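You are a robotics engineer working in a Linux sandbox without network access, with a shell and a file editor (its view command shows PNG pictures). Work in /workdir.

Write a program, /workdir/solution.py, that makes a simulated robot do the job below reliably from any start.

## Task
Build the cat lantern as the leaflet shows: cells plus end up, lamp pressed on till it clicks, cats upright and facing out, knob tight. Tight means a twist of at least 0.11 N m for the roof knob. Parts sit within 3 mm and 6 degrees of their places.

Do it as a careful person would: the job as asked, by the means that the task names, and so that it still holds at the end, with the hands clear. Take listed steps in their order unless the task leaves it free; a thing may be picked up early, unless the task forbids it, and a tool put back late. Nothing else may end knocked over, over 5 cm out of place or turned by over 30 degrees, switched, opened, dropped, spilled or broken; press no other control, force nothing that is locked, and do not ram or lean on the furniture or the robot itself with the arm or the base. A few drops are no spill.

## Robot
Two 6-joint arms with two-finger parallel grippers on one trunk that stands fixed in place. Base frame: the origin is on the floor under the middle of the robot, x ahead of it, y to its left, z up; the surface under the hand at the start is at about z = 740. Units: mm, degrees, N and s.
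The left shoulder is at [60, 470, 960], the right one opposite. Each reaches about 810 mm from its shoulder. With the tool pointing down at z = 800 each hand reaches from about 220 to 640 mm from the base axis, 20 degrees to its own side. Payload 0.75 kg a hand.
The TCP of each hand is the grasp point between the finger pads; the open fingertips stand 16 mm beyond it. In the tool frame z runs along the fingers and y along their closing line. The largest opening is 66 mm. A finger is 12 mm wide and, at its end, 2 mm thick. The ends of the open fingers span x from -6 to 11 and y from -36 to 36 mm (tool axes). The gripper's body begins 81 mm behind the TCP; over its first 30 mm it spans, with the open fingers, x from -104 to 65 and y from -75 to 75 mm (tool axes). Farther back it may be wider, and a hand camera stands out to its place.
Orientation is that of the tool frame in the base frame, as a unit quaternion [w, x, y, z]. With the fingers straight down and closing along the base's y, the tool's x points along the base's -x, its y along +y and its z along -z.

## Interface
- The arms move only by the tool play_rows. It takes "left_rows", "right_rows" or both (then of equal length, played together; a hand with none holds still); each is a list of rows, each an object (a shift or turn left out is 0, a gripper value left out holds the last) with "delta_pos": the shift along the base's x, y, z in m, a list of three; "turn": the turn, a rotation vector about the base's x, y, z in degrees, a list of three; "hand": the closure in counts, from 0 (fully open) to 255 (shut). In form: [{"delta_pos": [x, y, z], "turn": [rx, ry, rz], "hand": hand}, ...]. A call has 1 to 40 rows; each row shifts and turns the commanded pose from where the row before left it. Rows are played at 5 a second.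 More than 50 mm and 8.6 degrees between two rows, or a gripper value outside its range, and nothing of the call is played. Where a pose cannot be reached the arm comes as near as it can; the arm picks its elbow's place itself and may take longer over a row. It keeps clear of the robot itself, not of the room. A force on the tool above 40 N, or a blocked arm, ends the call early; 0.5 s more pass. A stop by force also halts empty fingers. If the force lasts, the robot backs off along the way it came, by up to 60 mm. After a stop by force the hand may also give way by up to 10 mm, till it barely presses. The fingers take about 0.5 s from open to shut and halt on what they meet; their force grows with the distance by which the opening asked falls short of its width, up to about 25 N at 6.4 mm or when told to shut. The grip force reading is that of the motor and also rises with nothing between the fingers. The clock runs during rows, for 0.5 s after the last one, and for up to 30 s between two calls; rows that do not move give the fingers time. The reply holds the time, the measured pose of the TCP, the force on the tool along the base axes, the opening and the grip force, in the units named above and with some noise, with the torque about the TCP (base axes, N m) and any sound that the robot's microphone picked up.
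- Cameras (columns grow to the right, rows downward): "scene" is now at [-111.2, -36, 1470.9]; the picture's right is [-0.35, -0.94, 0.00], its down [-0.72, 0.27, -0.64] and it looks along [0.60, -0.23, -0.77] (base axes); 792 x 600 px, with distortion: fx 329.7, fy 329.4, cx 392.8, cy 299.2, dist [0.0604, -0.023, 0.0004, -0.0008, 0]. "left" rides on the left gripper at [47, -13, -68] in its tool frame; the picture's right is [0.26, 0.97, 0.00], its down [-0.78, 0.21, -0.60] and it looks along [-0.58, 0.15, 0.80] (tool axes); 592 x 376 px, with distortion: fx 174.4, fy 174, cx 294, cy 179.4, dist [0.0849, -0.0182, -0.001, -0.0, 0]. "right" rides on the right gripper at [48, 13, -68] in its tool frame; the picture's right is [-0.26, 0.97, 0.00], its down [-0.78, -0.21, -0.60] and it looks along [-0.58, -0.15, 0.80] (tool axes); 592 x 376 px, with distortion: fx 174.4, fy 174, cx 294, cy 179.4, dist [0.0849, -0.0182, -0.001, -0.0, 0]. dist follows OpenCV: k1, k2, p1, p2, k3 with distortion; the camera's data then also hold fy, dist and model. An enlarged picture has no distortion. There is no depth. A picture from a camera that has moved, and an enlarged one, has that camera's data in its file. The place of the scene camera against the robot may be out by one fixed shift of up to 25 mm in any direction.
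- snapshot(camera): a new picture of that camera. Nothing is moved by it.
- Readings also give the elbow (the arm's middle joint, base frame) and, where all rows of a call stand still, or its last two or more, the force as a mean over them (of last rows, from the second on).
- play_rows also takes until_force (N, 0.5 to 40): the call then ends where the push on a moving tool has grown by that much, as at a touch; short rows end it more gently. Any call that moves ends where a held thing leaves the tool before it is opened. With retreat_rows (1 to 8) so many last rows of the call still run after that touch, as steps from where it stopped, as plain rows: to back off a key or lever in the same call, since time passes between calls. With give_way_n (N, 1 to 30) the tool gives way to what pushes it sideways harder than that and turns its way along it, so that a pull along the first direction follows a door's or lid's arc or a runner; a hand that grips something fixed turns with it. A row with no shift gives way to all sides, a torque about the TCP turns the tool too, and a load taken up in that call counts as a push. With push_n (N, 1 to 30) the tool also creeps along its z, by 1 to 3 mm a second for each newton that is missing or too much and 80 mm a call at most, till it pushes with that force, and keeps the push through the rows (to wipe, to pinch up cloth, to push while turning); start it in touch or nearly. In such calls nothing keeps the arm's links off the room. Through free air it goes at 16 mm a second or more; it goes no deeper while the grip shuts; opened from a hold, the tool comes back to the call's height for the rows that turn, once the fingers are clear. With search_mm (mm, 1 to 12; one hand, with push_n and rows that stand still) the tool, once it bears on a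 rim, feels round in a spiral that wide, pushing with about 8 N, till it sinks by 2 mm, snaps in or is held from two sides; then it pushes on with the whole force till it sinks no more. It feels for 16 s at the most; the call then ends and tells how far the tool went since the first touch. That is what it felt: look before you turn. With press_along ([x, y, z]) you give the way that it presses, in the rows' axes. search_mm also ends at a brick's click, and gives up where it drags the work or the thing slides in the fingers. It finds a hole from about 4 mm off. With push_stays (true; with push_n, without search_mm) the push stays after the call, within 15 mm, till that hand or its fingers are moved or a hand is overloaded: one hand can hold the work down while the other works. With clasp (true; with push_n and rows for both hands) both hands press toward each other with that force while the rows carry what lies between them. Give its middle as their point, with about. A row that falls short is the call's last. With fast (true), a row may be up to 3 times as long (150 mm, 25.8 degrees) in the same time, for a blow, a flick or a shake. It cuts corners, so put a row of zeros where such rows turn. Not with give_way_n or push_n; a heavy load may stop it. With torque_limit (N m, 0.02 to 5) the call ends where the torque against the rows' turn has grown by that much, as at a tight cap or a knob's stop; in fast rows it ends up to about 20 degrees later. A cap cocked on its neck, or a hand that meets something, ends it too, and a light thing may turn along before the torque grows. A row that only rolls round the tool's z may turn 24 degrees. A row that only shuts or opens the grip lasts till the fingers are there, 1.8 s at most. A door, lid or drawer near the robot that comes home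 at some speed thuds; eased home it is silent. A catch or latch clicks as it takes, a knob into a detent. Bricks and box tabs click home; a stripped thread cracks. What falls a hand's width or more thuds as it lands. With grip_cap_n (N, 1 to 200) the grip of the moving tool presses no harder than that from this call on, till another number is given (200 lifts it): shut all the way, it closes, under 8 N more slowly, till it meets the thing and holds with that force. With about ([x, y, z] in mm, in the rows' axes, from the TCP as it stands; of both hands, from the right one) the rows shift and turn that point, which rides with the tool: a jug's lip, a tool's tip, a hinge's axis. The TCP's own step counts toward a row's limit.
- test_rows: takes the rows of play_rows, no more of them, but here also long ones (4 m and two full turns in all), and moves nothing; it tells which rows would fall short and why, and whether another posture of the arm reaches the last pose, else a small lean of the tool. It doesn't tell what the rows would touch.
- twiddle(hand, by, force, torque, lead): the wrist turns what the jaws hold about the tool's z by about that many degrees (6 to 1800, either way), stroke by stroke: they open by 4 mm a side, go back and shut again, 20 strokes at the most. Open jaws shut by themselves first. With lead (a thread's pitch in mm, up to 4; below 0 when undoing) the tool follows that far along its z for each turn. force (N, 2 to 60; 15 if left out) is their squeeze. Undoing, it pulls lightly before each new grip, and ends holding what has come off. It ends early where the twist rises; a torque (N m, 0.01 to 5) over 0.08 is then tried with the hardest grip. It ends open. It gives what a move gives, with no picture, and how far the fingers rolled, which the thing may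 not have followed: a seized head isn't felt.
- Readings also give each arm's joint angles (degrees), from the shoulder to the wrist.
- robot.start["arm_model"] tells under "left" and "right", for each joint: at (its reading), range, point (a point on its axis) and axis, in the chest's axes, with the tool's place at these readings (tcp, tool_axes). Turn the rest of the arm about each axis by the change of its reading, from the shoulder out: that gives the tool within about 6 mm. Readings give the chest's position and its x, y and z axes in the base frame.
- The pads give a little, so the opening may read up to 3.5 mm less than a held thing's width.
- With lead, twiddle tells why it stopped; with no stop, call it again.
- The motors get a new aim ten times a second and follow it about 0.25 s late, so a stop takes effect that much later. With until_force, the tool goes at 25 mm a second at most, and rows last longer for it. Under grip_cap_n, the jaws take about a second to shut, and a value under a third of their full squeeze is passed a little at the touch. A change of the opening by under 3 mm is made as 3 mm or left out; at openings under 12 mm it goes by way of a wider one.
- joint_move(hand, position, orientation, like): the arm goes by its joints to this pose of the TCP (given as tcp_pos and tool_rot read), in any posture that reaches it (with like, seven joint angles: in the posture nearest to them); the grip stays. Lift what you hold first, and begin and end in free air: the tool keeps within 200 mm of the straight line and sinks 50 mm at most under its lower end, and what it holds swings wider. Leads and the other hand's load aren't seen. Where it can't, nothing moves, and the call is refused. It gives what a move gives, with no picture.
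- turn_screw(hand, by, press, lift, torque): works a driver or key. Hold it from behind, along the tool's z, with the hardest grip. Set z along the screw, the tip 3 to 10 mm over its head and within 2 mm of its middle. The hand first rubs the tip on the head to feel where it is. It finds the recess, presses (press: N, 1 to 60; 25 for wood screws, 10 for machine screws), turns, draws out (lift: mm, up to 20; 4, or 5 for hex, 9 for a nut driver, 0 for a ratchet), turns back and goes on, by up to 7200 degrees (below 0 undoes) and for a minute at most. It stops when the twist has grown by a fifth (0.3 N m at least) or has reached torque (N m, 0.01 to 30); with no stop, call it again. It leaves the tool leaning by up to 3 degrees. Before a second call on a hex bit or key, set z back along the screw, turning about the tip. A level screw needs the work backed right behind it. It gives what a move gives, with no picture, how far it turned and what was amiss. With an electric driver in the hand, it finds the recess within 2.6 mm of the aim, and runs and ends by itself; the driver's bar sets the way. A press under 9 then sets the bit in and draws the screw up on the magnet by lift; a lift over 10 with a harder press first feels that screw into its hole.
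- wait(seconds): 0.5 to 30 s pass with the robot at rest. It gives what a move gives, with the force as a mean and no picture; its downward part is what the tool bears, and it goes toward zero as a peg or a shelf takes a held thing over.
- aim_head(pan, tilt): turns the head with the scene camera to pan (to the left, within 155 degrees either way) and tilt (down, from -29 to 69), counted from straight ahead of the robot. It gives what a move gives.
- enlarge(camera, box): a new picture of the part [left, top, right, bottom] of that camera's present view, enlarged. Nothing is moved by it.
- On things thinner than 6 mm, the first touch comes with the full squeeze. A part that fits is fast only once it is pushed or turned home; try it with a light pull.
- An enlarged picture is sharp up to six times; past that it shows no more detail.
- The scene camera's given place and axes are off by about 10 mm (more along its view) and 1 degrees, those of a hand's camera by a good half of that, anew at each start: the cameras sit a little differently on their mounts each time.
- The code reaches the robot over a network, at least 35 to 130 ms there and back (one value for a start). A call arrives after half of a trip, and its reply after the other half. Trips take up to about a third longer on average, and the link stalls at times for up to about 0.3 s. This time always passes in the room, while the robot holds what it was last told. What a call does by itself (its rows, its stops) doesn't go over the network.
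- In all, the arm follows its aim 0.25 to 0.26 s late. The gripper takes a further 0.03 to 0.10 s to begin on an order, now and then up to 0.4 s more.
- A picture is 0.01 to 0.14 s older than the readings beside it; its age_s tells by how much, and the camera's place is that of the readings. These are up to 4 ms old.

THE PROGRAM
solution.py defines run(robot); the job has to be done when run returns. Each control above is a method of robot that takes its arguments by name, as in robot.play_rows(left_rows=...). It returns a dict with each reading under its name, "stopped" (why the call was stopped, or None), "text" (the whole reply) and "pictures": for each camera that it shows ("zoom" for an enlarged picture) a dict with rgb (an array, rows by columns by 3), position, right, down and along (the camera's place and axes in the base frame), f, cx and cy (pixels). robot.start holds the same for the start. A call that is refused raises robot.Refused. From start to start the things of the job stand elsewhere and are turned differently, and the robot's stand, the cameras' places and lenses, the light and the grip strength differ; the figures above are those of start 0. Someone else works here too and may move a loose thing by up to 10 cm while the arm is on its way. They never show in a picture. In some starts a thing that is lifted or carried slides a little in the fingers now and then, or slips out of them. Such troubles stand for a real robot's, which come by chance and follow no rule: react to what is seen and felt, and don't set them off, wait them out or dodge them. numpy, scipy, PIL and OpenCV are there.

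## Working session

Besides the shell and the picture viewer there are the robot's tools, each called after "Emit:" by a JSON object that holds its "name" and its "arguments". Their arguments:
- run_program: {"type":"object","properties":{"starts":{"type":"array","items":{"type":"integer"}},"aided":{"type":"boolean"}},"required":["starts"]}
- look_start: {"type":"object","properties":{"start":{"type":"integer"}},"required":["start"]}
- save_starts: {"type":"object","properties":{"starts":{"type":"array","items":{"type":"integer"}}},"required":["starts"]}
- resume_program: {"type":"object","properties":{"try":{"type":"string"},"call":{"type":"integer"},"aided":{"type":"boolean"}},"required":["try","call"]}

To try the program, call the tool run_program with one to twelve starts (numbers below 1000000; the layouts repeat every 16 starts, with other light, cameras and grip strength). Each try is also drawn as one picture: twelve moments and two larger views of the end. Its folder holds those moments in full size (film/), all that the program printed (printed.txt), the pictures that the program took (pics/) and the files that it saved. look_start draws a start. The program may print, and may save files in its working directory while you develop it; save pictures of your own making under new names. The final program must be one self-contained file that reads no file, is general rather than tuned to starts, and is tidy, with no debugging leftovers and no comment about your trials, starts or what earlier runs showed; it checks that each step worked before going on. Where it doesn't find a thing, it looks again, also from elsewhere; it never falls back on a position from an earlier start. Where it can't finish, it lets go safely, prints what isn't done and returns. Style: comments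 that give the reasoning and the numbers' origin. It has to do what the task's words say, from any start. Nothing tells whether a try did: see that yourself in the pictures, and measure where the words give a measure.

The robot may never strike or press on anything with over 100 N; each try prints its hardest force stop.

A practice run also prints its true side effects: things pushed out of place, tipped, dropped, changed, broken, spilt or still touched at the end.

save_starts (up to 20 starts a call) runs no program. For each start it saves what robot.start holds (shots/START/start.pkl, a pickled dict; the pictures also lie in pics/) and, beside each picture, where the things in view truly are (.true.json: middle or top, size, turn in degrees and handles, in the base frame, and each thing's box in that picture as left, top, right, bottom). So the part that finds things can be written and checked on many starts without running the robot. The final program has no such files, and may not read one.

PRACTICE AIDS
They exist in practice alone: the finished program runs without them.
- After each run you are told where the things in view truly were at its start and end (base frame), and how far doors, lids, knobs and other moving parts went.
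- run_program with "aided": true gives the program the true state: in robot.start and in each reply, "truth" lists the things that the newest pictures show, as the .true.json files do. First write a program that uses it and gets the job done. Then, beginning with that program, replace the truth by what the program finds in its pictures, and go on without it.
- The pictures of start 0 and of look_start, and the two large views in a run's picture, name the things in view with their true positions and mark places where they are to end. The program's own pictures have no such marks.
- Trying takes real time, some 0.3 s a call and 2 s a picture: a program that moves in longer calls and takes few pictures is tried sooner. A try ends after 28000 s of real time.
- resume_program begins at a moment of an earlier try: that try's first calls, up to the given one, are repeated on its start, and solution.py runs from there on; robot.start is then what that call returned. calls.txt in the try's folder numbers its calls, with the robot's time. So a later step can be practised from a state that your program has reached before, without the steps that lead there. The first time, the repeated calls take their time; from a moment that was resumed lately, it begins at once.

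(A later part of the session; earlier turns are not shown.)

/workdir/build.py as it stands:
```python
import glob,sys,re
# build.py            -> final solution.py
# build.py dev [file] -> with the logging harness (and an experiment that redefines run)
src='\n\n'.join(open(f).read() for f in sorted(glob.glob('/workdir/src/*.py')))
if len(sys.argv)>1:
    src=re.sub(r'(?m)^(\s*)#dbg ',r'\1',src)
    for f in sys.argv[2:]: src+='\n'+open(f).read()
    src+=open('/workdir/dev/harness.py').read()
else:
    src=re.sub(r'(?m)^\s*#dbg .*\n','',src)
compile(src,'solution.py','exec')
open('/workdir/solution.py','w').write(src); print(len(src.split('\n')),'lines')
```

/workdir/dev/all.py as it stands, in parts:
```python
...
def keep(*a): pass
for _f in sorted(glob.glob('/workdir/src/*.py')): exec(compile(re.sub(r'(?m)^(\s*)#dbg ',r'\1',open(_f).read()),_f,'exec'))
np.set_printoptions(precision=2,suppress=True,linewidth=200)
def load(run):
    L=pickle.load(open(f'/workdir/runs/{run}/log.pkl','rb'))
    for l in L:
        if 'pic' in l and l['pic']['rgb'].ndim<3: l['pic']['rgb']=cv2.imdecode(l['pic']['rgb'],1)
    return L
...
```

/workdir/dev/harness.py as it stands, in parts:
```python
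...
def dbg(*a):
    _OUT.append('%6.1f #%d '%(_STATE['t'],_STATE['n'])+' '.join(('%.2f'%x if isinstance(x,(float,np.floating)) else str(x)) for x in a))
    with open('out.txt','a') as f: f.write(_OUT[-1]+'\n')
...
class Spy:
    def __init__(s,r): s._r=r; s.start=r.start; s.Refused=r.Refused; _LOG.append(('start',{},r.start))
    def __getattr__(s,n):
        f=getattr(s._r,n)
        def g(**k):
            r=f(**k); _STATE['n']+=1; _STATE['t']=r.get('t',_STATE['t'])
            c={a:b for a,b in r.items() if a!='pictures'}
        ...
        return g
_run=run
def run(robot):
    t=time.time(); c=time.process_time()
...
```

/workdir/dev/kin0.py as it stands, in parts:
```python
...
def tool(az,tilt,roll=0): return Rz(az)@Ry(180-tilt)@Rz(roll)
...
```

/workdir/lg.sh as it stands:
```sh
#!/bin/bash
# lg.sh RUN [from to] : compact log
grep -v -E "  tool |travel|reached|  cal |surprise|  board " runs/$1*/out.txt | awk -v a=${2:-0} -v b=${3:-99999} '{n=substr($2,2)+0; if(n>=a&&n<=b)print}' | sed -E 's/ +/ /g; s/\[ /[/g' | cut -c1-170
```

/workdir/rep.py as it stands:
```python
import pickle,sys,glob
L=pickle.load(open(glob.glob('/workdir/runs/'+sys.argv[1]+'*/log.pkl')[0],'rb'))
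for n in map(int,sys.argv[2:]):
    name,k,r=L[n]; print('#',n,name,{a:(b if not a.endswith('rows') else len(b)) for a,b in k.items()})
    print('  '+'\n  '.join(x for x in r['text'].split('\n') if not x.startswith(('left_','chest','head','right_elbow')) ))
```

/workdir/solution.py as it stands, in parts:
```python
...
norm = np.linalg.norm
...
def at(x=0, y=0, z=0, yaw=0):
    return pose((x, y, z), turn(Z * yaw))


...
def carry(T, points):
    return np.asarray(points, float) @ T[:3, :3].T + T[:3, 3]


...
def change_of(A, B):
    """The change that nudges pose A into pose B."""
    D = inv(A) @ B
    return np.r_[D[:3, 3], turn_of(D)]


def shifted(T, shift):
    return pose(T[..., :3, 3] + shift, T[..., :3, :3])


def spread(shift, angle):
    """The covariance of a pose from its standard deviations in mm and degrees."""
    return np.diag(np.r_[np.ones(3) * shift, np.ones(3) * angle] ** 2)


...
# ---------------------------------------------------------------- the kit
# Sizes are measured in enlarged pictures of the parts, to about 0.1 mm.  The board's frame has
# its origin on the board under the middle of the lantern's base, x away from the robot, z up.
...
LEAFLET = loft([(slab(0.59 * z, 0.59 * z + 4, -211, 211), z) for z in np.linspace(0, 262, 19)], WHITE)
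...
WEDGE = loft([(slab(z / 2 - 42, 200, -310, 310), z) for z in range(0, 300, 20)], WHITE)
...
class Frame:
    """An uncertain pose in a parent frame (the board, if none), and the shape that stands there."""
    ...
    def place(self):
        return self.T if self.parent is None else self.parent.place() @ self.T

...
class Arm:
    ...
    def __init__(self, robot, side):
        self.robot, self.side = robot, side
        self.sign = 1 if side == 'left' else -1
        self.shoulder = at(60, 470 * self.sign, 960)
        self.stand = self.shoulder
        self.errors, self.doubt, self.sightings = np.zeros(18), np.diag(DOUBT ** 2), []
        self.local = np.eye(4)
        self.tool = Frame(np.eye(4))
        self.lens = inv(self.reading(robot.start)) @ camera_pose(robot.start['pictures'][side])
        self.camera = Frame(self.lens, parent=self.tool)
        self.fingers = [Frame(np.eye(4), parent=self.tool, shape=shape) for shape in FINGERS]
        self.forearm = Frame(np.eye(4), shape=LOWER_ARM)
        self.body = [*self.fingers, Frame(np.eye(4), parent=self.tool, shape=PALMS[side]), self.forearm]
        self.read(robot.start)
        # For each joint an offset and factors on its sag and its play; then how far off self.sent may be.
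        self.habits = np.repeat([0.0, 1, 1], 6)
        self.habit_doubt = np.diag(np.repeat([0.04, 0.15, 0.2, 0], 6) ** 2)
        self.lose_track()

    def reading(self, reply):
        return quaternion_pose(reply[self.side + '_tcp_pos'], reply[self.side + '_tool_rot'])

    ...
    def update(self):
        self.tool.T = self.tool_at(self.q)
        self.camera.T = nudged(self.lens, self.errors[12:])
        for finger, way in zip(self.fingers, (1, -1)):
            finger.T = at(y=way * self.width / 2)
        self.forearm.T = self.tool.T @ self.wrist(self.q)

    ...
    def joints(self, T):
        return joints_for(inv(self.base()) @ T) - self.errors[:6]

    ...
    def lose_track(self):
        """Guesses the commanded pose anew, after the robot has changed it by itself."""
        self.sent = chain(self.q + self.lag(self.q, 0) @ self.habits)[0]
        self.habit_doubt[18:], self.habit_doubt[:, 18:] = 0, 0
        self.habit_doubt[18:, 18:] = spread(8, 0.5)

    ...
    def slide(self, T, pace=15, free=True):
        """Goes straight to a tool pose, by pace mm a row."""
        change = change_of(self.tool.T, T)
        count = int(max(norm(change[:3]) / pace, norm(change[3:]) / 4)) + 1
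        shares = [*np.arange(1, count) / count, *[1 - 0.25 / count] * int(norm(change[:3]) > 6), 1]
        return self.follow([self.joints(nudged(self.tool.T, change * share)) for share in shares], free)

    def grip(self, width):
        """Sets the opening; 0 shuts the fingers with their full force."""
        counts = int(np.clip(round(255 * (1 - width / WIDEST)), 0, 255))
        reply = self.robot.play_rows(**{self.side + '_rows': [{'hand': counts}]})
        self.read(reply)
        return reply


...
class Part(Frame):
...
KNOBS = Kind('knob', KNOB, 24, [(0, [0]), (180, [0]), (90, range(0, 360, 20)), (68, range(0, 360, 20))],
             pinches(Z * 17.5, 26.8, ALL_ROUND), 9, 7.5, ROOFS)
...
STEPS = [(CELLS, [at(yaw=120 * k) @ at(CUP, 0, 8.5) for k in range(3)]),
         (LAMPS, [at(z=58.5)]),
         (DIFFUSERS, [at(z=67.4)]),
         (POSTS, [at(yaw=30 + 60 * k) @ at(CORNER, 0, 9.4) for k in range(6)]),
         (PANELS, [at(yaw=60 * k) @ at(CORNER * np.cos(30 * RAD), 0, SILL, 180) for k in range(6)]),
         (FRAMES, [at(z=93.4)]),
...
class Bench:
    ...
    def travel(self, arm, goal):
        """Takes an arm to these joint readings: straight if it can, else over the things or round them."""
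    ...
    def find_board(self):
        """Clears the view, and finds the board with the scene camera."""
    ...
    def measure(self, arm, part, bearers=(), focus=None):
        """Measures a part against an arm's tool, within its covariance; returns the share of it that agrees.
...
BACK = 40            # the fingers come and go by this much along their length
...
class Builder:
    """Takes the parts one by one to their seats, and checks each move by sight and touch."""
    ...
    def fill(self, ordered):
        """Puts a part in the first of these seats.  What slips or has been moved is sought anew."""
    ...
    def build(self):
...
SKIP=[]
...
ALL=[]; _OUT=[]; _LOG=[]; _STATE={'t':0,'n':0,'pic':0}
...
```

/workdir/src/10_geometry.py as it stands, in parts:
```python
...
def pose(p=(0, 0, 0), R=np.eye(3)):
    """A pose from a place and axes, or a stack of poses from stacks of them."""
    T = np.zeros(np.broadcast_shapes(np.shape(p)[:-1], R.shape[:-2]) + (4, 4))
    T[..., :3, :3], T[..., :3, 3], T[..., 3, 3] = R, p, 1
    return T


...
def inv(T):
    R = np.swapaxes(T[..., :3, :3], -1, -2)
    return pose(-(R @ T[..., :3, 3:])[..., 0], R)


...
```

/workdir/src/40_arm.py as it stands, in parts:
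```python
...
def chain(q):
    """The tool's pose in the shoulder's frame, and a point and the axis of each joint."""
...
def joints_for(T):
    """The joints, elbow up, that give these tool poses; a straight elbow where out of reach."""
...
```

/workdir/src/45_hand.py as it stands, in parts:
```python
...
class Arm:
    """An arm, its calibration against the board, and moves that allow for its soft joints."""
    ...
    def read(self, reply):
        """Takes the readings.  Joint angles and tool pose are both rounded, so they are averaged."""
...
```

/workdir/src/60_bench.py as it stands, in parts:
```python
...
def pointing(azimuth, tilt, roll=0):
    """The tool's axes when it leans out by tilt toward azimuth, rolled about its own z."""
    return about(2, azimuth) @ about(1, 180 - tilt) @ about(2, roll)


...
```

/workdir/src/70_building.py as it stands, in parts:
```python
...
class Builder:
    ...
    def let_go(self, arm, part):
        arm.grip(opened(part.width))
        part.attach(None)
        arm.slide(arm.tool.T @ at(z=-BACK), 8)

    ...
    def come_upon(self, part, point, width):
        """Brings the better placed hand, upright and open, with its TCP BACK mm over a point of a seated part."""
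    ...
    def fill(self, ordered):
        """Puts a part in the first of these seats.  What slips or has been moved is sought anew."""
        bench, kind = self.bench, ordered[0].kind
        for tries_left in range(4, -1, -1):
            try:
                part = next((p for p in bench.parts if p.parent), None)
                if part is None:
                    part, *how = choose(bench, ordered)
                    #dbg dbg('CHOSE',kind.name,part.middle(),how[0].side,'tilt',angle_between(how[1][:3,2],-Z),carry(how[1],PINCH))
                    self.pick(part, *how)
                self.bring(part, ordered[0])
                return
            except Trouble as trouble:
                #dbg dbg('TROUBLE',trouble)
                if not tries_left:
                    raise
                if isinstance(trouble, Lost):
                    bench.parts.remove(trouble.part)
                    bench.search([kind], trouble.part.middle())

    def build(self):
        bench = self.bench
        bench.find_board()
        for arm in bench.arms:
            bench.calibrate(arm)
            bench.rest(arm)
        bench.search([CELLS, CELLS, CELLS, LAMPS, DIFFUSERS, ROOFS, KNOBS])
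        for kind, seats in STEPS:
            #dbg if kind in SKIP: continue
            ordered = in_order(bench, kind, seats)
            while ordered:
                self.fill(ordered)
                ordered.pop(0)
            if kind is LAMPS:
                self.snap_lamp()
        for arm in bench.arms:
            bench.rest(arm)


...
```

View /workdir/pics/a.png

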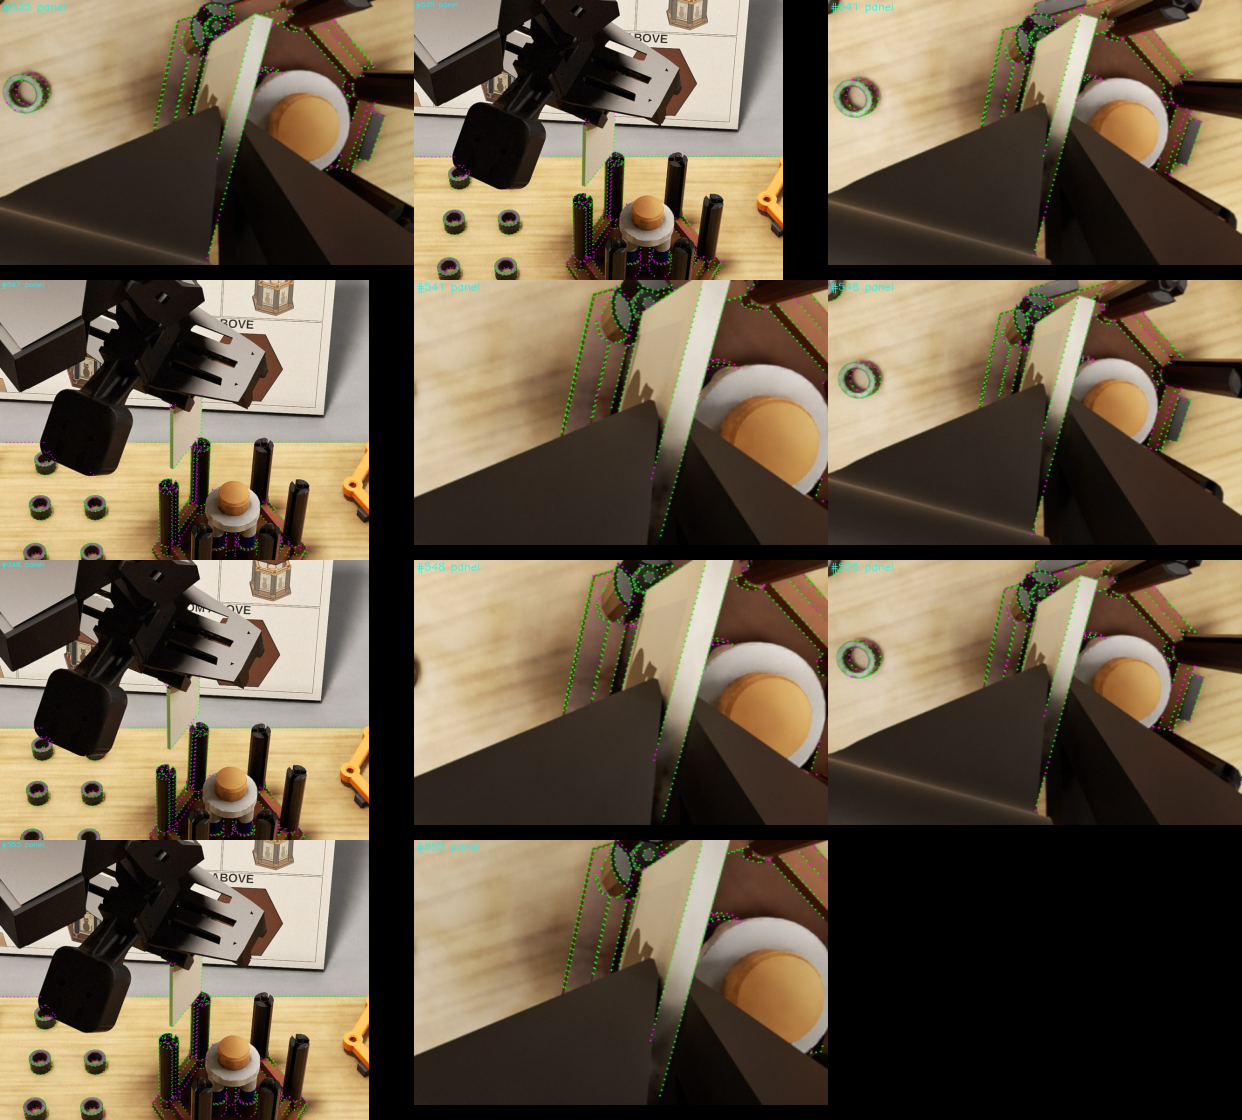

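```bash
cd /workdir && cat > dev/x5.py <<'E'
def run(robot):
    arms=[Arm(robot,'right'),Arm(robot,'left')]
    def jm(a,q,**k):
        T=a.shoulder@chain(q)[0]; t0=_STATE['t']
        try: r=robot.joint_move(hand=a.side,position=T[:3,3].tolist(),orientation=np.roll(Rotation.from_matrix(T[:3,:3]).as_quat(),1).tolist(),**k)
        except robot.Refused as e: dbg('REFUSED',e); return None
        a.read(r); a.sent=chain(q)[0]; a.dt=r['t']-t0; return r
    rec=[]
    a=arms[1]
    for q in (np.array([-40,45,25,5,85,10.]),joints_for(pose((330,-250,60),pointing(-40,35,40)))):
        jm(a,q); dbg('posture',q,a.tool.T[:3,3],a.dt)
        S=np.array([1,-1,1,1,1,1]); d=0
        for n,s in ((12,.15),(24,-.15)):
            for k in range(n):
                d+=s; jm(a,q+d*S); dbg(' stair %.2f'%d,a.q-q-d*S,a.dt,a.force); rec.append((q+d*S,a.q))
        for k in range(4):
            for d in (2,0): jm(a,q+d*S); dbg(' ab %.2f'%d,a.q-q-d*S,a.dt,a.force)
    a=arms[0]
    for z in [900,830,800]+list(range(790,750,-3)):
        q=joints_for(inv(a.shoulder)@pose((330,-400,z),pointing(0,0)))
        r=jm(a,q); dbg('down',z,(a.shoulder@chain(a.q)[0])[:3,3],a.force,a.dt,r and r['stopped'])
        if a.force[2]>12: break
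    jm(a,joints_for(inv(a.shoulder)@pose((330,-400,830),pointing(0,0)))); dbg('up',(a.shoulder@chain(a.q)[0])[:3,3],a.force,a.dt)
E
python build.py dev dev/x5.py
```

```text
2022 lines
```

Emit:
{"name": "run_program", "arguments": {"starts": [21]}}

```text
start 21: the program ran to its end; ended at 85 s after 102 calls; force stops 0; side effects: none; picture: runs/014_start21/film.png
truly, at the start (base frame, mm): alkaline cell middle [247.0, 170.0, 765.0], turned 5.0 degrees; alkaline cell middle [337.0, 119.0, 779.0], turned 29.0 degrees; alkaline cell middle [267.0, -149.0, 779.0], turned -145.0 degrees; lamp diffuser middle [345.0, -324.0, 763.0], turned 51.0 degrees; corner post middle [382.0, -8.0, 801.0], turned -90.0 degrees; corner post middle [382.0, -58.0, 801.0], turned -90.0 degrees; corner post middle [437.0, -8.0, 801.0], turned -90.0 degrees; corner post middle [437.0, -58.0, 801.0], turned -90.0 degrees; corner post middle [492.0, -8.0, 801.0], turned -90.0 degrees; corner post middle [492.0, -58.0, 801.0], turned -90.0 degrees; cat panel middle [383.0, 145.0, 789.0], turned -90.0 degrees; cat panel middle [383.0, 65.0, 789.0], turned -90.0 degrees; cat panel middle [438.0, 145.0, 789.0], turned -90.0 degrees; cat panel middle [438.0, 65.0, 789.0], turned -90.0 degrees; cat panel middle [493.0, 145.0, 789.0], turned -90.0 degrees; cat panel middle [493.0, 65.0, 789.0], turned -90.0 degrees
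truly, at the end (base frame, mm): alkaline cell middle [247.0, 170.0, 765.0], turned 5.0 degrees; alkaline cell middle [337.0, 119.0, 779.0], turned 29.0 degrees; alkaline cell middle [267.0, -149.0, 779.0], turned -145.0 degrees; lamp diffuser middle [345.0, -324.0, 763.0], turned 51.0 degrees; corner post middle [382.0, -8.0, 801.0], turned -90.0 degrees; corner post middle [382.0, -58.0, 801.0], turned -90.0 degrees; corner post middle [437.0, -8.0, 801.0], turned -90.0 degrees; corner post middle [437.0, -58.0, 801.0], turned -90.0 degrees; corner post middle [492.0, -8.0, 801.0], turned -90.0 degrees; corner post middle [492.0, -58.0, 801.0], turned -90.0 degrees; cat panel middle [383.0, 145.0, 789.0], turned -90.0 degrees; cat panel middle [383.0, 65.0, 789.0], turned -90.0 degrees; cat panel middle [438.0, 145.0, 789.0], turned -90.0 degrees; cat panel middle [438.0, 65.0, 789.0], turned -90.0 degrees; cat panel middle [493.0, 145.0, 789.0], turned -90.0 degrees; cat panel middle [493.0, 65.0, 789.0], turned -90.0 degrees
  85.3 #102 END real 65 cpu 0
```

```bash
cd /workdir && sed -E 's/ +/ /g' runs/014_start21/out.txt | cut -c1-200
```

```text
 1.7 #1 posture [-40. 45. 25. 5. 85. 10.] [ 545.89 86.7 1042.21] 1.70
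 2.5 #2 stair 0.15 [-0.01 1.07 -0.05 -0.24 0.44 0.04] 0.80 [ 7.5 -6.3 5.8]
 3.2 #3 stair 0.30 [ 0.05 1.16 0.37 -0.41 0.07 -0.1 ] 0.70 [10.1 -8.7 6.4]
 4.0 #4 stair 0.45 [-0.05 1.43 -0.26 -0.45 0.57 -0.04] 0.80 [-12. 10.1 -6.6]
 4.8 #5 stair 0.60 [-0.04 1.58 -0.62 -0.28 0.79 0.19] 0.80 [-11.9 9.9 -7.2]
 5.6 #6 stair 0.75 [-0. 1.67 -0.65 -0.35 0.65 0.24] 0.80 [ 9.3 -8. 4.7]
 6.4 #7 stair 0.90 [-0.08 1.72 0.59 -0.28 -0.04 -0.14] 0.80 [ 18.2 -16.3 7.6]
 7.2 #8 stair 1.05 [-0.15 1.92 -0.24 -0.18 0.49 0.08] 0.80 [-3. 3.5 -4.5]
 7.9 #9 stair 1.20 [-0.04 2.01 0.32 -0.3 0.14 0.06] 0.70 [ 21.6 -17.3 6.2]
 8.7 #10 stair 1.35 [-0.16 2.07 0.57 0.15 -0.15 -0.04] 0.80 [ 17.2 -13.3 2.9]
 9.5 #11 stair 1.50 [-0.17 2.14 0.1 -0.2 0.26 0. ] 0.80 [ 9.4 -8.1 -0.1]
 10.3 #12 stair 1.65 [-0.06 2.3 -0.06 -0.35 0.1 0.04] 0.80 [ 13.3 -11.3 1.4]
 11.1 #13 stair 1.80 [-0.12 2.39 -0.7 -0.08 0.9 0.02] 0.80 [-4.9 2.6 -5.7]
 12.1 #14 stair 1.65 [ 0.04 1.97 0.77 0.01 -0.24 0.12] 1.00 [ 24. -18.3 6.7]
 12.8 #15 stair 1.50 [ 0.06 1.78 1. 0.13 -0.1 0.17] 0.70 [ 8.4 -6.1 -0.4]
 13.6 #16 stair 1.35 [0.02 1.62 0.14 0.12 0.35 0.16] 0.80 [ 13.4 -11.3 5.5]
 14.4 #17 stair 1.20 [ 0.06 1.54 -0.2 0.21 0.68 0.29] 0.80 [-5.5 5.2 -3.5]
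 15.2 #18 stair 1.05 [ 0.15 1.4 -0.08 -0.06 0.77 0.26] 0.80 [-10. 8.5 -6. ]
 16.0 #19 stair 0.90 [ 0.05 1.26 -0.73 0.12 0.98 0.19] 0.80 [-10.9 8.6 -4. ]
 16.8 #20 stair 0.75 [0.04 1.05 0.62 0.22 0.12 0.05] 0.80 [-12.2 11.1 -6.6]
 17.6 #21 stair 0.60 [ 0.06 0.99 -0.29 0.39 0.62 0.2 ] 0.80 [-16.2 13.7 -7.2]
 18.3 #22 stair 0.45 [0.05 0.79 0.04 0.34 0.57 0.03] 0.70 [-4. 2.9 -0.3]
 19.1 #23 stair 0.30 [ 0.08 1.12 -0.6 0.31 0.88 0.01] 0.80 [-16.1 13.7 -7.5]
 19.9 #24 stair 0.15 [0.17 0.88 0.13 0.04 0.5 0.12] 0.80 [ 3.8 -1.7 3.4]
 20.7 #25 stair -0.00 [0.12 0.78 0.28 0.19 0.18 0.06] 0.80 [ 3.5 -2.4 4.3]
 21.4 #26 stair -0.15 [ 0.09 0.62 0.65 0.15 0.17 -0. ] 0.70 [-9.2 7.5 -2.7]
 22.2 #27 stair -0.30 [ 0.1 1.08 -0.43 -0.01 0.77 0.16] 0.80 [-12.6 10.6 -4. ]
 23.0 #28 stair -0.45 [ 0.14 1.17 -0.65 0.05 0.93 0.36] 0.80 [-12.7 11.2 -4.6]
 23.8 #29 stair -0.60 [ 0.19 1.26 -0.92 0.02 1.13 0.4 ] 0.80 [-15.4 12.8 -6.6]
 24.6 #30 stair -0.75 [ 0.07 1.12 0.83 0.15 -0.16 0.32] 0.80 [11.4 -9.9 5.7]
 25.4 #31 stair -0.90 [ 0.12 0.97 0.99 -0. 0.01 0.29] 0.80 [ 1.6 -1. 0.5]
 26.1 #32 stair -1.05 [0.04 0.84 0.75 0.12 0.16 0.2 ] 0.70 [-10.7 10.8 -6.6]
 26.9 #33 stair -1.20 [ 0.05 1.06 -0.34 0.2 0.67 0.2 ] 0.80 [ 4.4 -4.2 5.2]
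 27.7 #34 stair -1.35 [ 0.07 0.9 -0.08 0.32 0.63 0.13] 0.80 [ 2.6 -2.5 3.5]
 28.5 #35 stair -1.50 [ 0.06 1.49 -1.21 0.28 1.19 0.1 ] 0.80 [-13.1 11.9 -5.3]
 29.3 #36 stair -1.65 [ 0.12 1.27 -0.68 0.22 0.98 -0.04] 0.80 [ 0.8 -0.4 2.4]
 30.1 #37 stair -1.80 [ 0.09 1.25 -0.11 0.29 0.35 0.09] 0.80 [ 9.4 -7.3 5.7]
 30.9 #38 ab 2.00 [ 0.33 2.14 0.31 -0.28 -0.42 -0.31] 0.80 [ 22.1 -15.3 5.4]
 31.7 #39 ab 0.00 [-0.23 0.03 1.55 0.28 -0.49 -0. ] 0.80 [ 3.5 -5.3 6.4]
 32.5 #40 ab 2.00 [ 0.23 2.11 -0.51 -0.39 0.28 0. ] 0.80 [ 15.4 -12.2 4.8]
 33.4 #41 ab 0.00 [-0.21 0.45 0.71 0.3 0.58 0.18] 0.90 [-15.3 12.5 -5.7]
 34.2 #42 ab 2.00 [ 0.3 2.07 0.64 -0.59 -0.14 0.09] 0.80 [ 23.7 -17.2 6.3]
 35.0 #43 ab 0.00 [-0.17 0.55 0.51 0.21 0.79 0.3 ] 0.80 [-14.7 12.8 -5. ]
 35.8 #44 ab 2.00 [ 0.2 2.56 -0.41 -0.39 0.3 -0.02] 0.80 [ 15. -11.3 2.6]
 36.7 #45 ab 0.00 [-0.24 0.72 0.19 0.21 0.88 0.18] 0.90 [-15.7 11.9 -5.3]
 39.2 #46 posture [-36.06 -9.15 115.02 -3.57 39.25 46. ] [ 390.1 219.81 1009.69] 2.50
 40.0 #47 stair 0.15 [-0.03 1.26 -0. -0.11 0.6 0.12] 0.80 [ 8.9 -7.2 1.3]
 40.8 #48 stair 0.30 [-0.03 1.22 0.13 -0.26 0.39 0.17] 0.80 [ 8.7 -6. 1.2]
 41.5 #49 stair 0.45 [ 0.08 1.26 0.07 -0.4 0.24 0.34] 0.70 [ 8.7 -6.4 0.3]
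 42.3 #50 stair 0.60 [ 0.12 1.3 0.18 -0.53 0.06 0.6 ] 0.80 [ 9.2 -6.9 1.3]
 43.1 #51 stair 0.75 [ 0.09 1.18 0.24 -0.57 -0.09 0.64] 0.80 [ 9.3 -7. 0.8]
 43.9 #52 stair 0.90 [-0.05 1.29 0.16 0.23 0.25 -0.32] 0.80 [ 6.1 -3. -2.2]
 44.7 #53 stair 1.05 [-0.19 1.13 0.24 0.01 0.12 -0.28] 0.80 [ 7.7 -6.4 0.7]
 45.5 #54 stair 1.20 [-0.15 1.17 0.14 0.45 -0.06 -0.41] 0.80 [ 8.7 -6.4 -0.2]
 46.2 #55 stair 1.35 [-0.12 1.17 0.23 0.18 -0.13 -0.08] 0.70 [ 5.2 -5.3 -0.8]
 47.0 #56 stair 1.50 [-0.02 1.19 0.11 -0.14 -0.16 0.08] 0.80 [ 8.9 -7.3 0.3]
 47.8 #57 stair 1.65 [-0.17 1.22 0.03 0.11 0.08 -0.08] 0.80 [ 7.9 -6. -1.5]
 48.6 #58 stair 1.80 [-0. 1.1 0.18 -0.13 -0.09 0.18] 0.80 [ 8.9 -7.2 0.5]
 49.4 #59 stair 1.65 [0.14 0.92 0.35 0.02 0.08 0.33] 0.80 [ 3.4 -2.1 -1.7]
 50.2 #60 stair 1.50 [-0.02 0.77 0.49 0.38 0.26 -0.09] 0.80 [ 0.8 0.2 -1.9]
 51.0 #61 stair 1.35 [0.09 0.6 0.63 0.1 0.33 0.14] 0.80 [-0.7 1.2 -1. ]
 51.8 #62 stair 1.20 [-0.02 0.43 0.78 0.25 0.25 -0.03] 0.80 [-2.7 2.7 -0.8]
 52.5 #63 stair 1.05 [ 0.03 0.29 0.91 0.33 -0. 0.04] 0.70 [-3.5 2.4 -0.5]
 53.3 #64 stair 0.90 [ 0.18 0.12 0.87 -0.03 0.16 0.2 ] 0.80 [-6.9 4.3 -3. ]
 54.1 #65 stair 0.75 [0.02 0.13 0.82 0.23 0.28 0.07] 0.80 [-5.6 5.5 -2.5]
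 54.9 #66 stair 0.60 [ 0.13 0.1 0.84 -0.02 0.45 0.3 ] 0.80 [-7.2 4.6 -0.4]
 55.7 #67 stair 0.45 [0.14 0.13 0.79 0.14 0.57 0.36] 0.80 [-7.2 5. -1.7]
 56.5 #68 stair 0.30 [ 0.04 0.3 0.64 0.28 0.41 -0.3 ] 0.80 [-1.3 2. 1.1]
 57.2 #69 stair 0.15 [-0.04 0.15 0.81 0.4 0.27 -0.26] 0.70 [-5.1 4.2 -0.4]
 58.0 #70 stair -0.00 [ 0.11 0.08 0.92 0.16 0.45 -0.09] 0.80 [-6.9 4.6 -0.6]
 58.8 #71 stair -0.15 [0.02 0.26 0.74 0.33 0.6 0.04] 0.80 [-6.5 5.8 -1.9]
 59.6 #72 stair -0.30 [0.03 0.25 0.83 0.25 0.31 0.18] 0.80 [-8. 5.3 -1.8]
 60.4 #73 stair -0.45 [ 0.1 0.18 0.77 -0.09 0.47 0.34] 0.80 [-7.5 4.1 -1.7]
 61.1 #74 stair -0.60 [ 0.2 0.33 0.63 -0.05 0.62 0.47] 0.70 [-5.7 5.6 -3.1]
 61.9 #75 stair -0.75 [0.08 0.2 0.75 0.08 0.31 0.52] 0.80 [-4.6 3.9 -0.6]
 62.7 #76 stair -0.90 [ 0.07 0.12 0.88 0.25 0.37 -0.12] 0.80 [-6.7 6.4 -0.5]
 63.6 #77 stair -1.05 [0.16 0.07 0.95 0.01 0.45 0.06] 0.90 [-7.1 5.4 -1.8]
 64.4 #78 stair -1.20 [0.09 0.17 0.73 0.18 0.56 0.1 ] 0.80 [-7.3 6.4 -2. ]
 65.2 #79 stair -1.35 [0.12 0.23 0.74 0.09 0.68 0.01] 0.80 [-6.6 4.2 -1.2]
 66.0 #80 stair -1.50 [0.11 0.17 0.81 0.25 0.43 0.19] 0.80 [-6.7 6. -1.4]
 66.8 #81 stair -1.65 [-0.02 0.15 0.81 0.51 0.49 -0.16] 0.80 [-6.5 6. -3. ]
 67.5 #82 stair -1.80 [0.16 0.33 0.66 0.16 0.66 0.29] 0.70 [-5.8 5.8 -2. ]
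 68.4 #83 ab 2.00 [-0.06 1.27 -0.03 -0.14 -0.18 -0.32] 0.90 [ 8.5 -6.5 -0.8]
 69.2 #84 ab 0.00 [ 0.06 0.12 0.94 0.37 0.42 -0.09] 0.80 [-6.5 5.2 -1.3]
 70.0 #85 ab 2.00 [ 0.07 1.25 -0.13 -0.64 0.15 0.37] 0.80 [ 8.8 -5. -0.7]
 70.9 #86 ab 0.00 [-0.01 0.17 0.94 0.56 0.34 -0.1 ] 0.90 [-7.6 5.4 -1.3]
 71.7 #87 ab 2.00 [-0.21 1.37 -0.24 0.17 0.13 -0.48] 0.80 [ 9.7 -5.3 -0.2]
 72.5 #88 ab 0.00 [ 0.2 -0.04 1.19 0.1 0.15 0.71] 0.80 [-6.3 4.7 -0.5]
 73.3 #89 ab 2.00 [-0.27 1.23 0.02 0.24 -0.12 -0.44] 0.80 [ 8.5 -6.5 -1. ]
 74.2 #90 ab 0.00 [-0.03 0.05 0.99 0.67 0.35 -0.31] 0.90 [-6.6 5.7 -1.8]
 75.9 #91 down 900 [ 328.11 -399.8 895.11] [ 9.4 1.6 -0.7] 1.70 None
 77.0 #92 down 830 [ 329.39 -399.72 829.83] [1.1 2.5 3.9] 1.10 None
 77.9 #93 down 800 [ 329.51 -399.71 799.8 ] [1.6 0.8 5.1] 0.90 None
 78.7 #94 down 790 [ 329.29 -399.9 789.89] [1.7 1.1 4.7] 0.80 None
 79.5 #95 down 787 [ 329.3 -399.99 786.41] [0.5 0.4 5.2] 0.80 None
 80.3 #96 down 784 [ 329.51 -399.71 783.59] [1.7 0.4 5.4] 0.80 None
 81.1 #97 down 781 [ 329.7 -399.98 780.72] [-0.3 0.5 4.3] 0.80 None
 81.9 #98 down 778 [ 329.02 -400.01 777.61] [-0.1 0. 3.9] 0.80 None
 82.7 #99 down 775 [ 329.39 -400.1 774.62] [1.6 0.7 4.9] 0.80 None
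 83.5 #100 down 772 [ 329.6 -400.09 771.89] [1.5 1. 4.6] 0.80 None
 84.3 #101 down 769 [ 329.59 -400.01 770.13] [-0.9 -1.6 13.1] 0.80 None
 85.3 #102 up [ 323.48 -401.59 822.2 ] [ 0.6 0.8 -7.3] 1.00
 85.3 #102 END real 65 cpu 0
```

```bash
cd /workdir
cat > dev/state.py <<'E'

# ---- dev: state snapshots for resume_program
import pickle, base64, zlib
def slim(start):
    s={a:b for a,b in start.items() if a!='pictures'}
    s['pictures']={a:dict({x:y for x,y in p.items() if x!='rgb'},shape=np.shape(p['rgb'])) for a,p in start['pictures'].items()}
    return s
def dump_state(b):
    return pickle.loads(pickle.dumps(dict(start=slim(b.robot.start),eye=b.eye.T,deck=b.deck.T,leaflet=(b.leaflet.T,b.leaflet.shape is LEAFLET),
        arms=[{k:v for k,v in a.__dict__.items() if isinstance(v,(np.ndarray,float,int)) or k=='sightings'} for a in b.arms],
        parts=[(p.kind.name,{k:v for k,v in p.__dict__.items() if k not in('kind','shape','points','parent')},[a.tool for a in b.arms].index(p.parent) if p.parent else None) for p in b.parts])))
def load_state(b,s):
    b.eye.T,b.deck.T,b.surveyed=s['eye'],s['deck'],True
    b.leaflet=Frame(s['leaflet'][0],shape=LEAFLET if s['leaflet'][1] else WEDGE)
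    for a,d in zip(b.arms,s['arms']): a.__dict__.update(d); a.update()
    K={k.name:k for k,_ in STEPS}; b.parts=[]
    for name,d,held in s['parts']:
        p=Part(K[name],d['T']); p.__dict__.update(d); p.parent=None if held is None else b.arms[held].tool; b.parts.append(p)
def fat(start):
    for p in start['pictures'].values(): p['rgb']=np.zeros(p['shape'],np.uint8)
    return start
E
cat > dev/replay.py <<'E'
# replay.py RUN : reruns runs/RUN/solution.py on its log, and saves states.pkl at each fill
import sys,glob,pickle,re,os,cv2
d=glob.glob('/workdir/runs/'+sys.argv[1])[0]
src=open(d+'/solution.py').read().split('# ---- dev harness')[0]
exec(src); exec(open('/workdir/dev/state.py').read()); ALL=[]
def dbg(*a): pass
def keep(*a): pass
L=pickle.load(open(d+'/log.pkl','rb')); files=sorted(glob.glob(d+'/pics/*_zoom.png'),key=lambda f:int(f.split('/')[-1].split('_')[0]))
class R:
    start=L[0][2]; n=0; k=0; Refused=KeyError
    def __getattr__(s,name):
        def g(**k):
            s.n+=1; nm,kk,r=L[s.n]
            if nm!=name or (name=='enlarge' and k!=kk): print('differs at',s.n,k,kk)
            assert nm==name
            if name=='enlarge': r['pictures']['zoom']['rgb']=cv2.imread(files[s.k])[...,::-1].copy(); s.k+=1
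            return r
        return g
r=R(); S={}; fill=Builder.fill
def f(self,o): S[r.n]=dump_state(self.bench); pickle.dump(S,open(d+'/states.pkl','wb')); fill(self,o)
Builder.fill=f
try: run(r)
finally: print(sorted(S))
E
(cd dev; OMP_NUM_THREADS=1 OPENBLAS_NUM_THREADS=1 timeout 550 python replay.py 013_start21 2>&1 | tail -5 | cut -c1-300 & cd /workdir/dev;  OMP_NUM_THREADS=1 OPENBLAS_NUM_THREADS=1 timeout 550 python replay.py 013_start23 2>&1 | tail -5 | cut -c1-300; wait)
```

```text
Not done: the knob does not go into its seat
[50, 81, 115, 144, 208, 238, 268, 299, 329, 359, 388, 436, 501, 534, 589, 622, 657, 706, 741, 770]
Not done: the knob does not go into its seat
[54, 90, 162, 225, 288, 317, 355, 386, 422, 453, 488, 517, 551, 595, 653, 698, 796, 839, 872, 900]
```

```bash
cd /workdir && cat > build.py <<'E'
import glob,sys,re,pickle,base64,zlib
# build.py                             -> final solution.py
# build.py dev [file.py] [RUN:CALL]... -> with the logging harness, an experiment, and states for resume_program
src='\n\n'.join(open(f).read() for f in sorted(glob.glob('/workdir/src/*.py')))
if len(sys.argv)>1:
    src=re.sub(r'(?m)^(\s*)#dbg ',r'\1',src)
    src+=open('/workdir/dev/state.py').read()+'\nSKIP=[]\n'; S={}
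    for f in sys.argv[2:]:
        if ':' not in f: src+='\n'+open(f).read(); continue
        run,call=f.split(':'); d='/workdir/runs/'+run
        r=pickle.load(open(d+'/log.pkl','rb'))[int(call)][2]
        S[round(r['t'],1)]=pickle.load(open(d+'/states.pkl','rb'))[int(call)]
    src+='\nSTATES=pickle.loads(zlib.decompress(base64.b64decode(%r)))\n'%base64.b64encode(zlib.compress(pickle.dumps(S)))
    src+=open('/workdir/dev/harness.py').read()
else:
    src=re.sub(r'(?m)^\s*#dbg .*\n','',src)
compile(src,'solution.py','exec')
open('/workdir/solution.py','w').write(src); print(len(src.split('\n')),'lines')
E
python - <<'E'
p='/workdir/dev/harness.py'; s=open(p).read()
s=s.replace("def __init__(s,r): s._r=r; s.start=r.start; s.Refused=r.Refused; _LOG.append(('start',{},r.start))",
"""def __init__(s,r):
        s._r=r; s.start=r.start; s.Refused=r.Refused; s.state=None
        if r.start.get('t',0)>0:
            s.state=STATES[min(STATES,key=lambda t:abs(t-r.start['t']))]; s.start=fat(s.state['start'])
        _LOG.append(('start',{},s.start))""")
s=s.replace("_run=run\n","""_SAVED={}
def mark(b): _SAVED[_STATE['n']]=dump_state(b); pickle.dump(_SAVED,open('states.pkl','wb'))
_survey=Builder.survey
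def survey(self):
    if self.bench.robot.state: load_state(self.bench,self.bench.robot.state)
    else: _survey(self)
Builder.survey=survey
_run=run
""")
open(p,'w').write(s)
p='/workdir/src/70_building.py'; s=open(p).read()
s=s.replace("""    def build(self):
        bench = self.bench
        bench.find_board()""","""    def survey(self):
        bench = self.bench
        bench.find_board()""")
s=s.replace("""        for kind, seats in STEPS:
            #dbg if kind in SKIP: continue
""","""
    def build(self):
        bench = self.bench
        self.survey()
        for kind, seats in STEPS:
            #dbg seats=[s for s in seats if kind not in SKIP and not any(p.seat is not None and p.kind is kind and norm((p.seat-s)[:3,3])<1 for p in bench.parts)]
            #dbg if not seats: continue
""")
s=s.replace("""        for tries_left in range(4, -1, -1):
""","""        #dbg mark(bench)
        for tries_left in range(4, -1, -1):
""")
open(p,'w').write(s)
E
cat > dev/x3.py <<'E'
KNOBS.drops=(6,)
def roll(arm,deg,step,**kw):
    n=int(np.ceil(abs(deg)/step)); z=arm.sent[:3,2]; q0=arm.q[5]
    r=arm.robot.play_rows(**{arm.side+'_rows':[{'turn':(z*deg/n).tolist()}]*n},**kw); arm.read(r)
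    if r['stopped']: arm.lose_track()
    else: arm.sent=arm.sent@at(yaw=deg)
    tz=np.array(r[arm.side+'_torque'])@arm.reading(r)[:3,2]
    dbg('roll',deg,'went %.1f'%(arm.q[5]-q0),'lag %.2f'%(joints_for(arm.sent)[5]-arm.q[5]),'tz %.3f'%tz,arm.tool.T[:3,3],arm.force,arm.width,r[arm.side+'_finger_force'],r['stopped'],[x for x in r['text'].split('\n') if 'heard' in x])
    return r
def try_knob(self,arm,part,seat):
    b=self.bench
    dbg('knob at',part.place()[:3,3],arm.force)
    self.let_go(arm,part); part.seat=shifted(seat,Z*6); part.cov=spread(1,2); b.measure(arm,part); dbg('knob',part.T[:3,3])
    arm,T=self.come_upon(part,Z*(17.5+11),26.8)
    q=arm.joints(T); T=T@at(yaw=-140-q[5])
    b.travel(arm,arm.joints(T@at(z=-BACK)))
    def centre():
        part.cov=spread((.7,.7,1),1); b.measure(arm,part); dbg('KNOB',part.T[:3,3])
        return pose(carry(part.T,Z*28.5),T[:3,:3])
    G=centre(); arm.slide(G@at(z=-12),8)
    for k in range(12):
        for _ in range(4):
            arm.slide(G,4); m=change_of(G,arm.tool.T)
            if norm(m[:2])<.8 and abs(m[2])<1.5: break
        dbg('centred',m)
        arm.grip(0); r=roll(arm,280,8,torque_limit=0.1)
        if r['stopped']: break
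        arm.grip(38); roll(arm,-280,23); G=centre()
    r=arm.robot.wait(seconds=1); dbg(r[arm.side+'_torque'])
    arm.grip(38); roll(arm,-140-arm.q[5],23); G=centre(); arm.slide(G,4)
    for k in range(3): roll(arm,2,2)
    for cap in (4,8,14,200):
        r=arm.robot.play_rows(**{arm.side+'_rows':[{'hand':255},{},{}]},grip_cap_n=cap); arm.read(r); dbg('cap',cap,arm.width,r[arm.side+'_finger_force'])
        for k in range(8): roll(arm,1,1)
        for k in range(4): roll(arm,8,2)
        arm.grip(38); dbg('opened')
    roll(arm,2,2); centre()
    arm.slide(arm.tool.T@at(z=-60),8)
E
python build.py dev dev/x3.py 013_start21:770 013_start23:900
```

```text
Traceback (most recent call last):
  File "/workdir/build.py", line 12, in <module>
    S[round(r['t'],1)]=pickle.load(open(d+'/states.pkl','rb'))[int(call)]
            ~^^^^^
KeyError: 't'
```

Emit:
{"name": "resume_program", "arguments": {"try": "013_start21", "call": 770}}

```text
start 21: the program ran to its end; ended at 974 s after 0 calls; force stops 0; side effects: none; picture: runs/015_start21/film.png
truly, at the start (base frame, mm): alkaline cell middle [247.0, 170.0, 765.0], turned 5.0 degrees; alkaline cell middle [337.0, 119.0, 779.0], turned 29.0 degrees; alkaline cell middle [267.0, -149.0, 779.0], turned -145.0 degrees; lamp diffuser middle [345.0, -324.0, 763.0], turned 51.0 degrees; corner post middle [382.0, -8.0, 801.0], turned -90.0 degrees; corner post middle [382.0, -58.0, 801.0], turned -90.0 degrees; corner post middle [437.0, -8.0, 801.0], turned -90.0 degrees; corner post middle [437.0, -58.0, 801.0], turned -90.0 degrees; corner post middle [492.0, -8.0, 801.0], turned -90.0 degrees; corner post middle [492.0, -58.0, 801.0], turned -90.0 degrees; cat panel middle [383.0, 145.0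, 789.0], turned -90.0 degrees; cat panel middle [383.0, 65.0, 789.0], turned -90.0 degrees; cat panel middle [438.0, 145.0, 789.0], turned -90.0 degrees; cat panel middle [438.0, 65.0, 789.0], turned -90.0 degrees; cat panel middle [493.0, 145.0, 789.0], turned -90.0 degrees; cat panel middle [493.0, 65.0, 789.0], turned -90.0 degrees
truly, at the end (base frame, mm): alkaline cell middle [406.0, -179.0, 787.0], turned 96.0 degrees; alkaline cell middle [382.0, -166.0, 787.0], turned 86.0 degrees; alkaline cell middle [383.0, -193.0, 787.0], turned -142.0 degrees; lamp diffuser middle [390.0, -180.0, 831.0], turned 68.0 degrees; corner post middle [437.0, -206.0, 808.0], turned -150.0 degrees; corner post middle [390.0, -125.0, 808.0], turned -150.0 degrees; corner post middle [343.0, -153.0, 808.0], turned -89.0 degrees; corner post middle [343.0, -207.0, 808.0], turned -150.0 degrees; corner post middle [437.0, -152.0, 808.0], turned -90.0 degrees; corner post middle [390.0, -233.0, 808.0], turned -89.0 degrees; cat panel middle [366.0, -220.0, 809.0], turned -30.0 degrees; cat panel middle [414.0, -220.0, 809.0], turned 30.0 degrees; cat panel middle [367.0, -139.0, 809.0], turned -150.0 degrees; cat panel middle [437.0, -179.0, 809.0], turned 90.0 degrees; cat panel middle [343.0, -180.0, 809.0], turned -90.0 degrees; cat panel middle [413.0, -139.0, 809.0], turned 151.0 degrees
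   0.0 #0 END real 0 cpu 0ight'),Arm(robot,'left')]
          ~~~^^^^^^^^^^^^^^^
  File "solution.py", line 696, in __init__
    self.lens = inv(self.reading(robot.start)) @ camera_pose(robot.start['pictures'][side])
                                                             ~~~~~~~~~~~~~~~~~~~~~~~^^^^^^
KeyError: 'right'
```

```bash
cd /workdir && python - <<'E'
p='build.py'; s=open(p).read()
s=s.replace("r=pickle.load(open(d+'/log.pkl','rb'))[int(call)][2]","r=[x[2] for x in pickle.load(open(d+'/log.pkl','rb'))[:int(call)+1] if 't' in x[2]][-1]")
open(p,'w').write(s)
E
python build.py dev dev/x3.py 013_start21:770 013_start23:900
```

```text
2079 lines
```

Emit:
{"name": "resume_program", "arguments": {"try": "013_start21", "call": 770}}

```text
start 21: the program ran to its end; ended at 1255 s after 188 calls; force stops 0; side effects: none; picture: runs/016_start21/film.png
truly, at the start (base frame, mm): alkaline cell middle [247.0, 170.0, 765.0], turned 5.0 degrees; alkaline cell middle [337.0, 119.0, 779.0], turned 29.0 degrees; alkaline cell middle [267.0, -149.0, 779.0], turned -145.0 degrees; lamp diffuser middle [345.0, -324.0, 763.0], turned 51.0 degrees; corner post middle [382.0, -8.0, 801.0], turned -90.0 degrees; corner post middle [382.0, -58.0, 801.0], turned -90.0 degrees; corner post middle [437.0, -8.0, 801.0], turned -90.0 degrees; corner post middle [437.0, -58.0, 801.0], turned -90.0 degrees; corner post middle [492.0, -8.0, 801.0], turned -90.0 degrees; corner post middle [492.0, -58.0, 801.0], turned -90.0 degrees; cat panel middle [383.0, 145.0, 789.0], turned -90.0 degrees; cat panel middle [383.0, 65.0, 789.0], turned -90.0 degrees; cat panel middle [438.0, 145.0, 789.0], turned -90.0 degrees; cat panel middle [438.0, 65.0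, 789.0], turned -90.0 degrees; cat panel middle [493.0, 145.0, 789.0], turned -90.0 degrees; cat panel middle [493.0, 65.0, 789.0], turned -90.0 degrees
truly, at the end (base frame, mm): corner post middle [436.0, -209.0, 808.0], turned -152.0 degrees; corner post middle [392.0, -126.0, 808.0], turned -152.0 degrees; corner post middle [344.0, -151.0, 808.0], turned -93.0 degrees; corner post middle [342.0, -205.0, 808.0], turned -152.0 degrees; corner post middle [388.0, -234.0, 808.0], turned -92.0 degrees; cat panel middle [365.0, -220.0, 809.0], turned -32.0 degrees; cat panel middle [412.0, -221.0, 809.0], turned 28.0 degrees; cat panel middle [368.0, -138.0, 809.0], turned -152.0 degrees; cat panel middle [343.0, -178.0, 809.0], turned -92.0 degrees; top frame middle [390.0, -180.0, 850.0], turned -92.0 degrees; lantern roof middle [390.0, -180.0, 875.0], turned -94.0 degrees; roof knob middle [390.0, -180.0, 908.0], turned 54.0 degrees; lantern base middle [390.0, -180.0, 787.0], turned -92.0 degrees; teal t-shirt middle [542.0, -733.0, 784.0], its own corners (two of the hem, then the upper outer ends) [[550.0, -827.0, 743.0], [523.0, -723.0, 742.0], [671.0, -814.0, 752.0], [483.0, -802.0, 741.0]], the middle of its top edge [575.0, -623.0, 745.0], 12% lying open
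The lantern is built.
1255.2 #188 END real 1009 cpu 15
```

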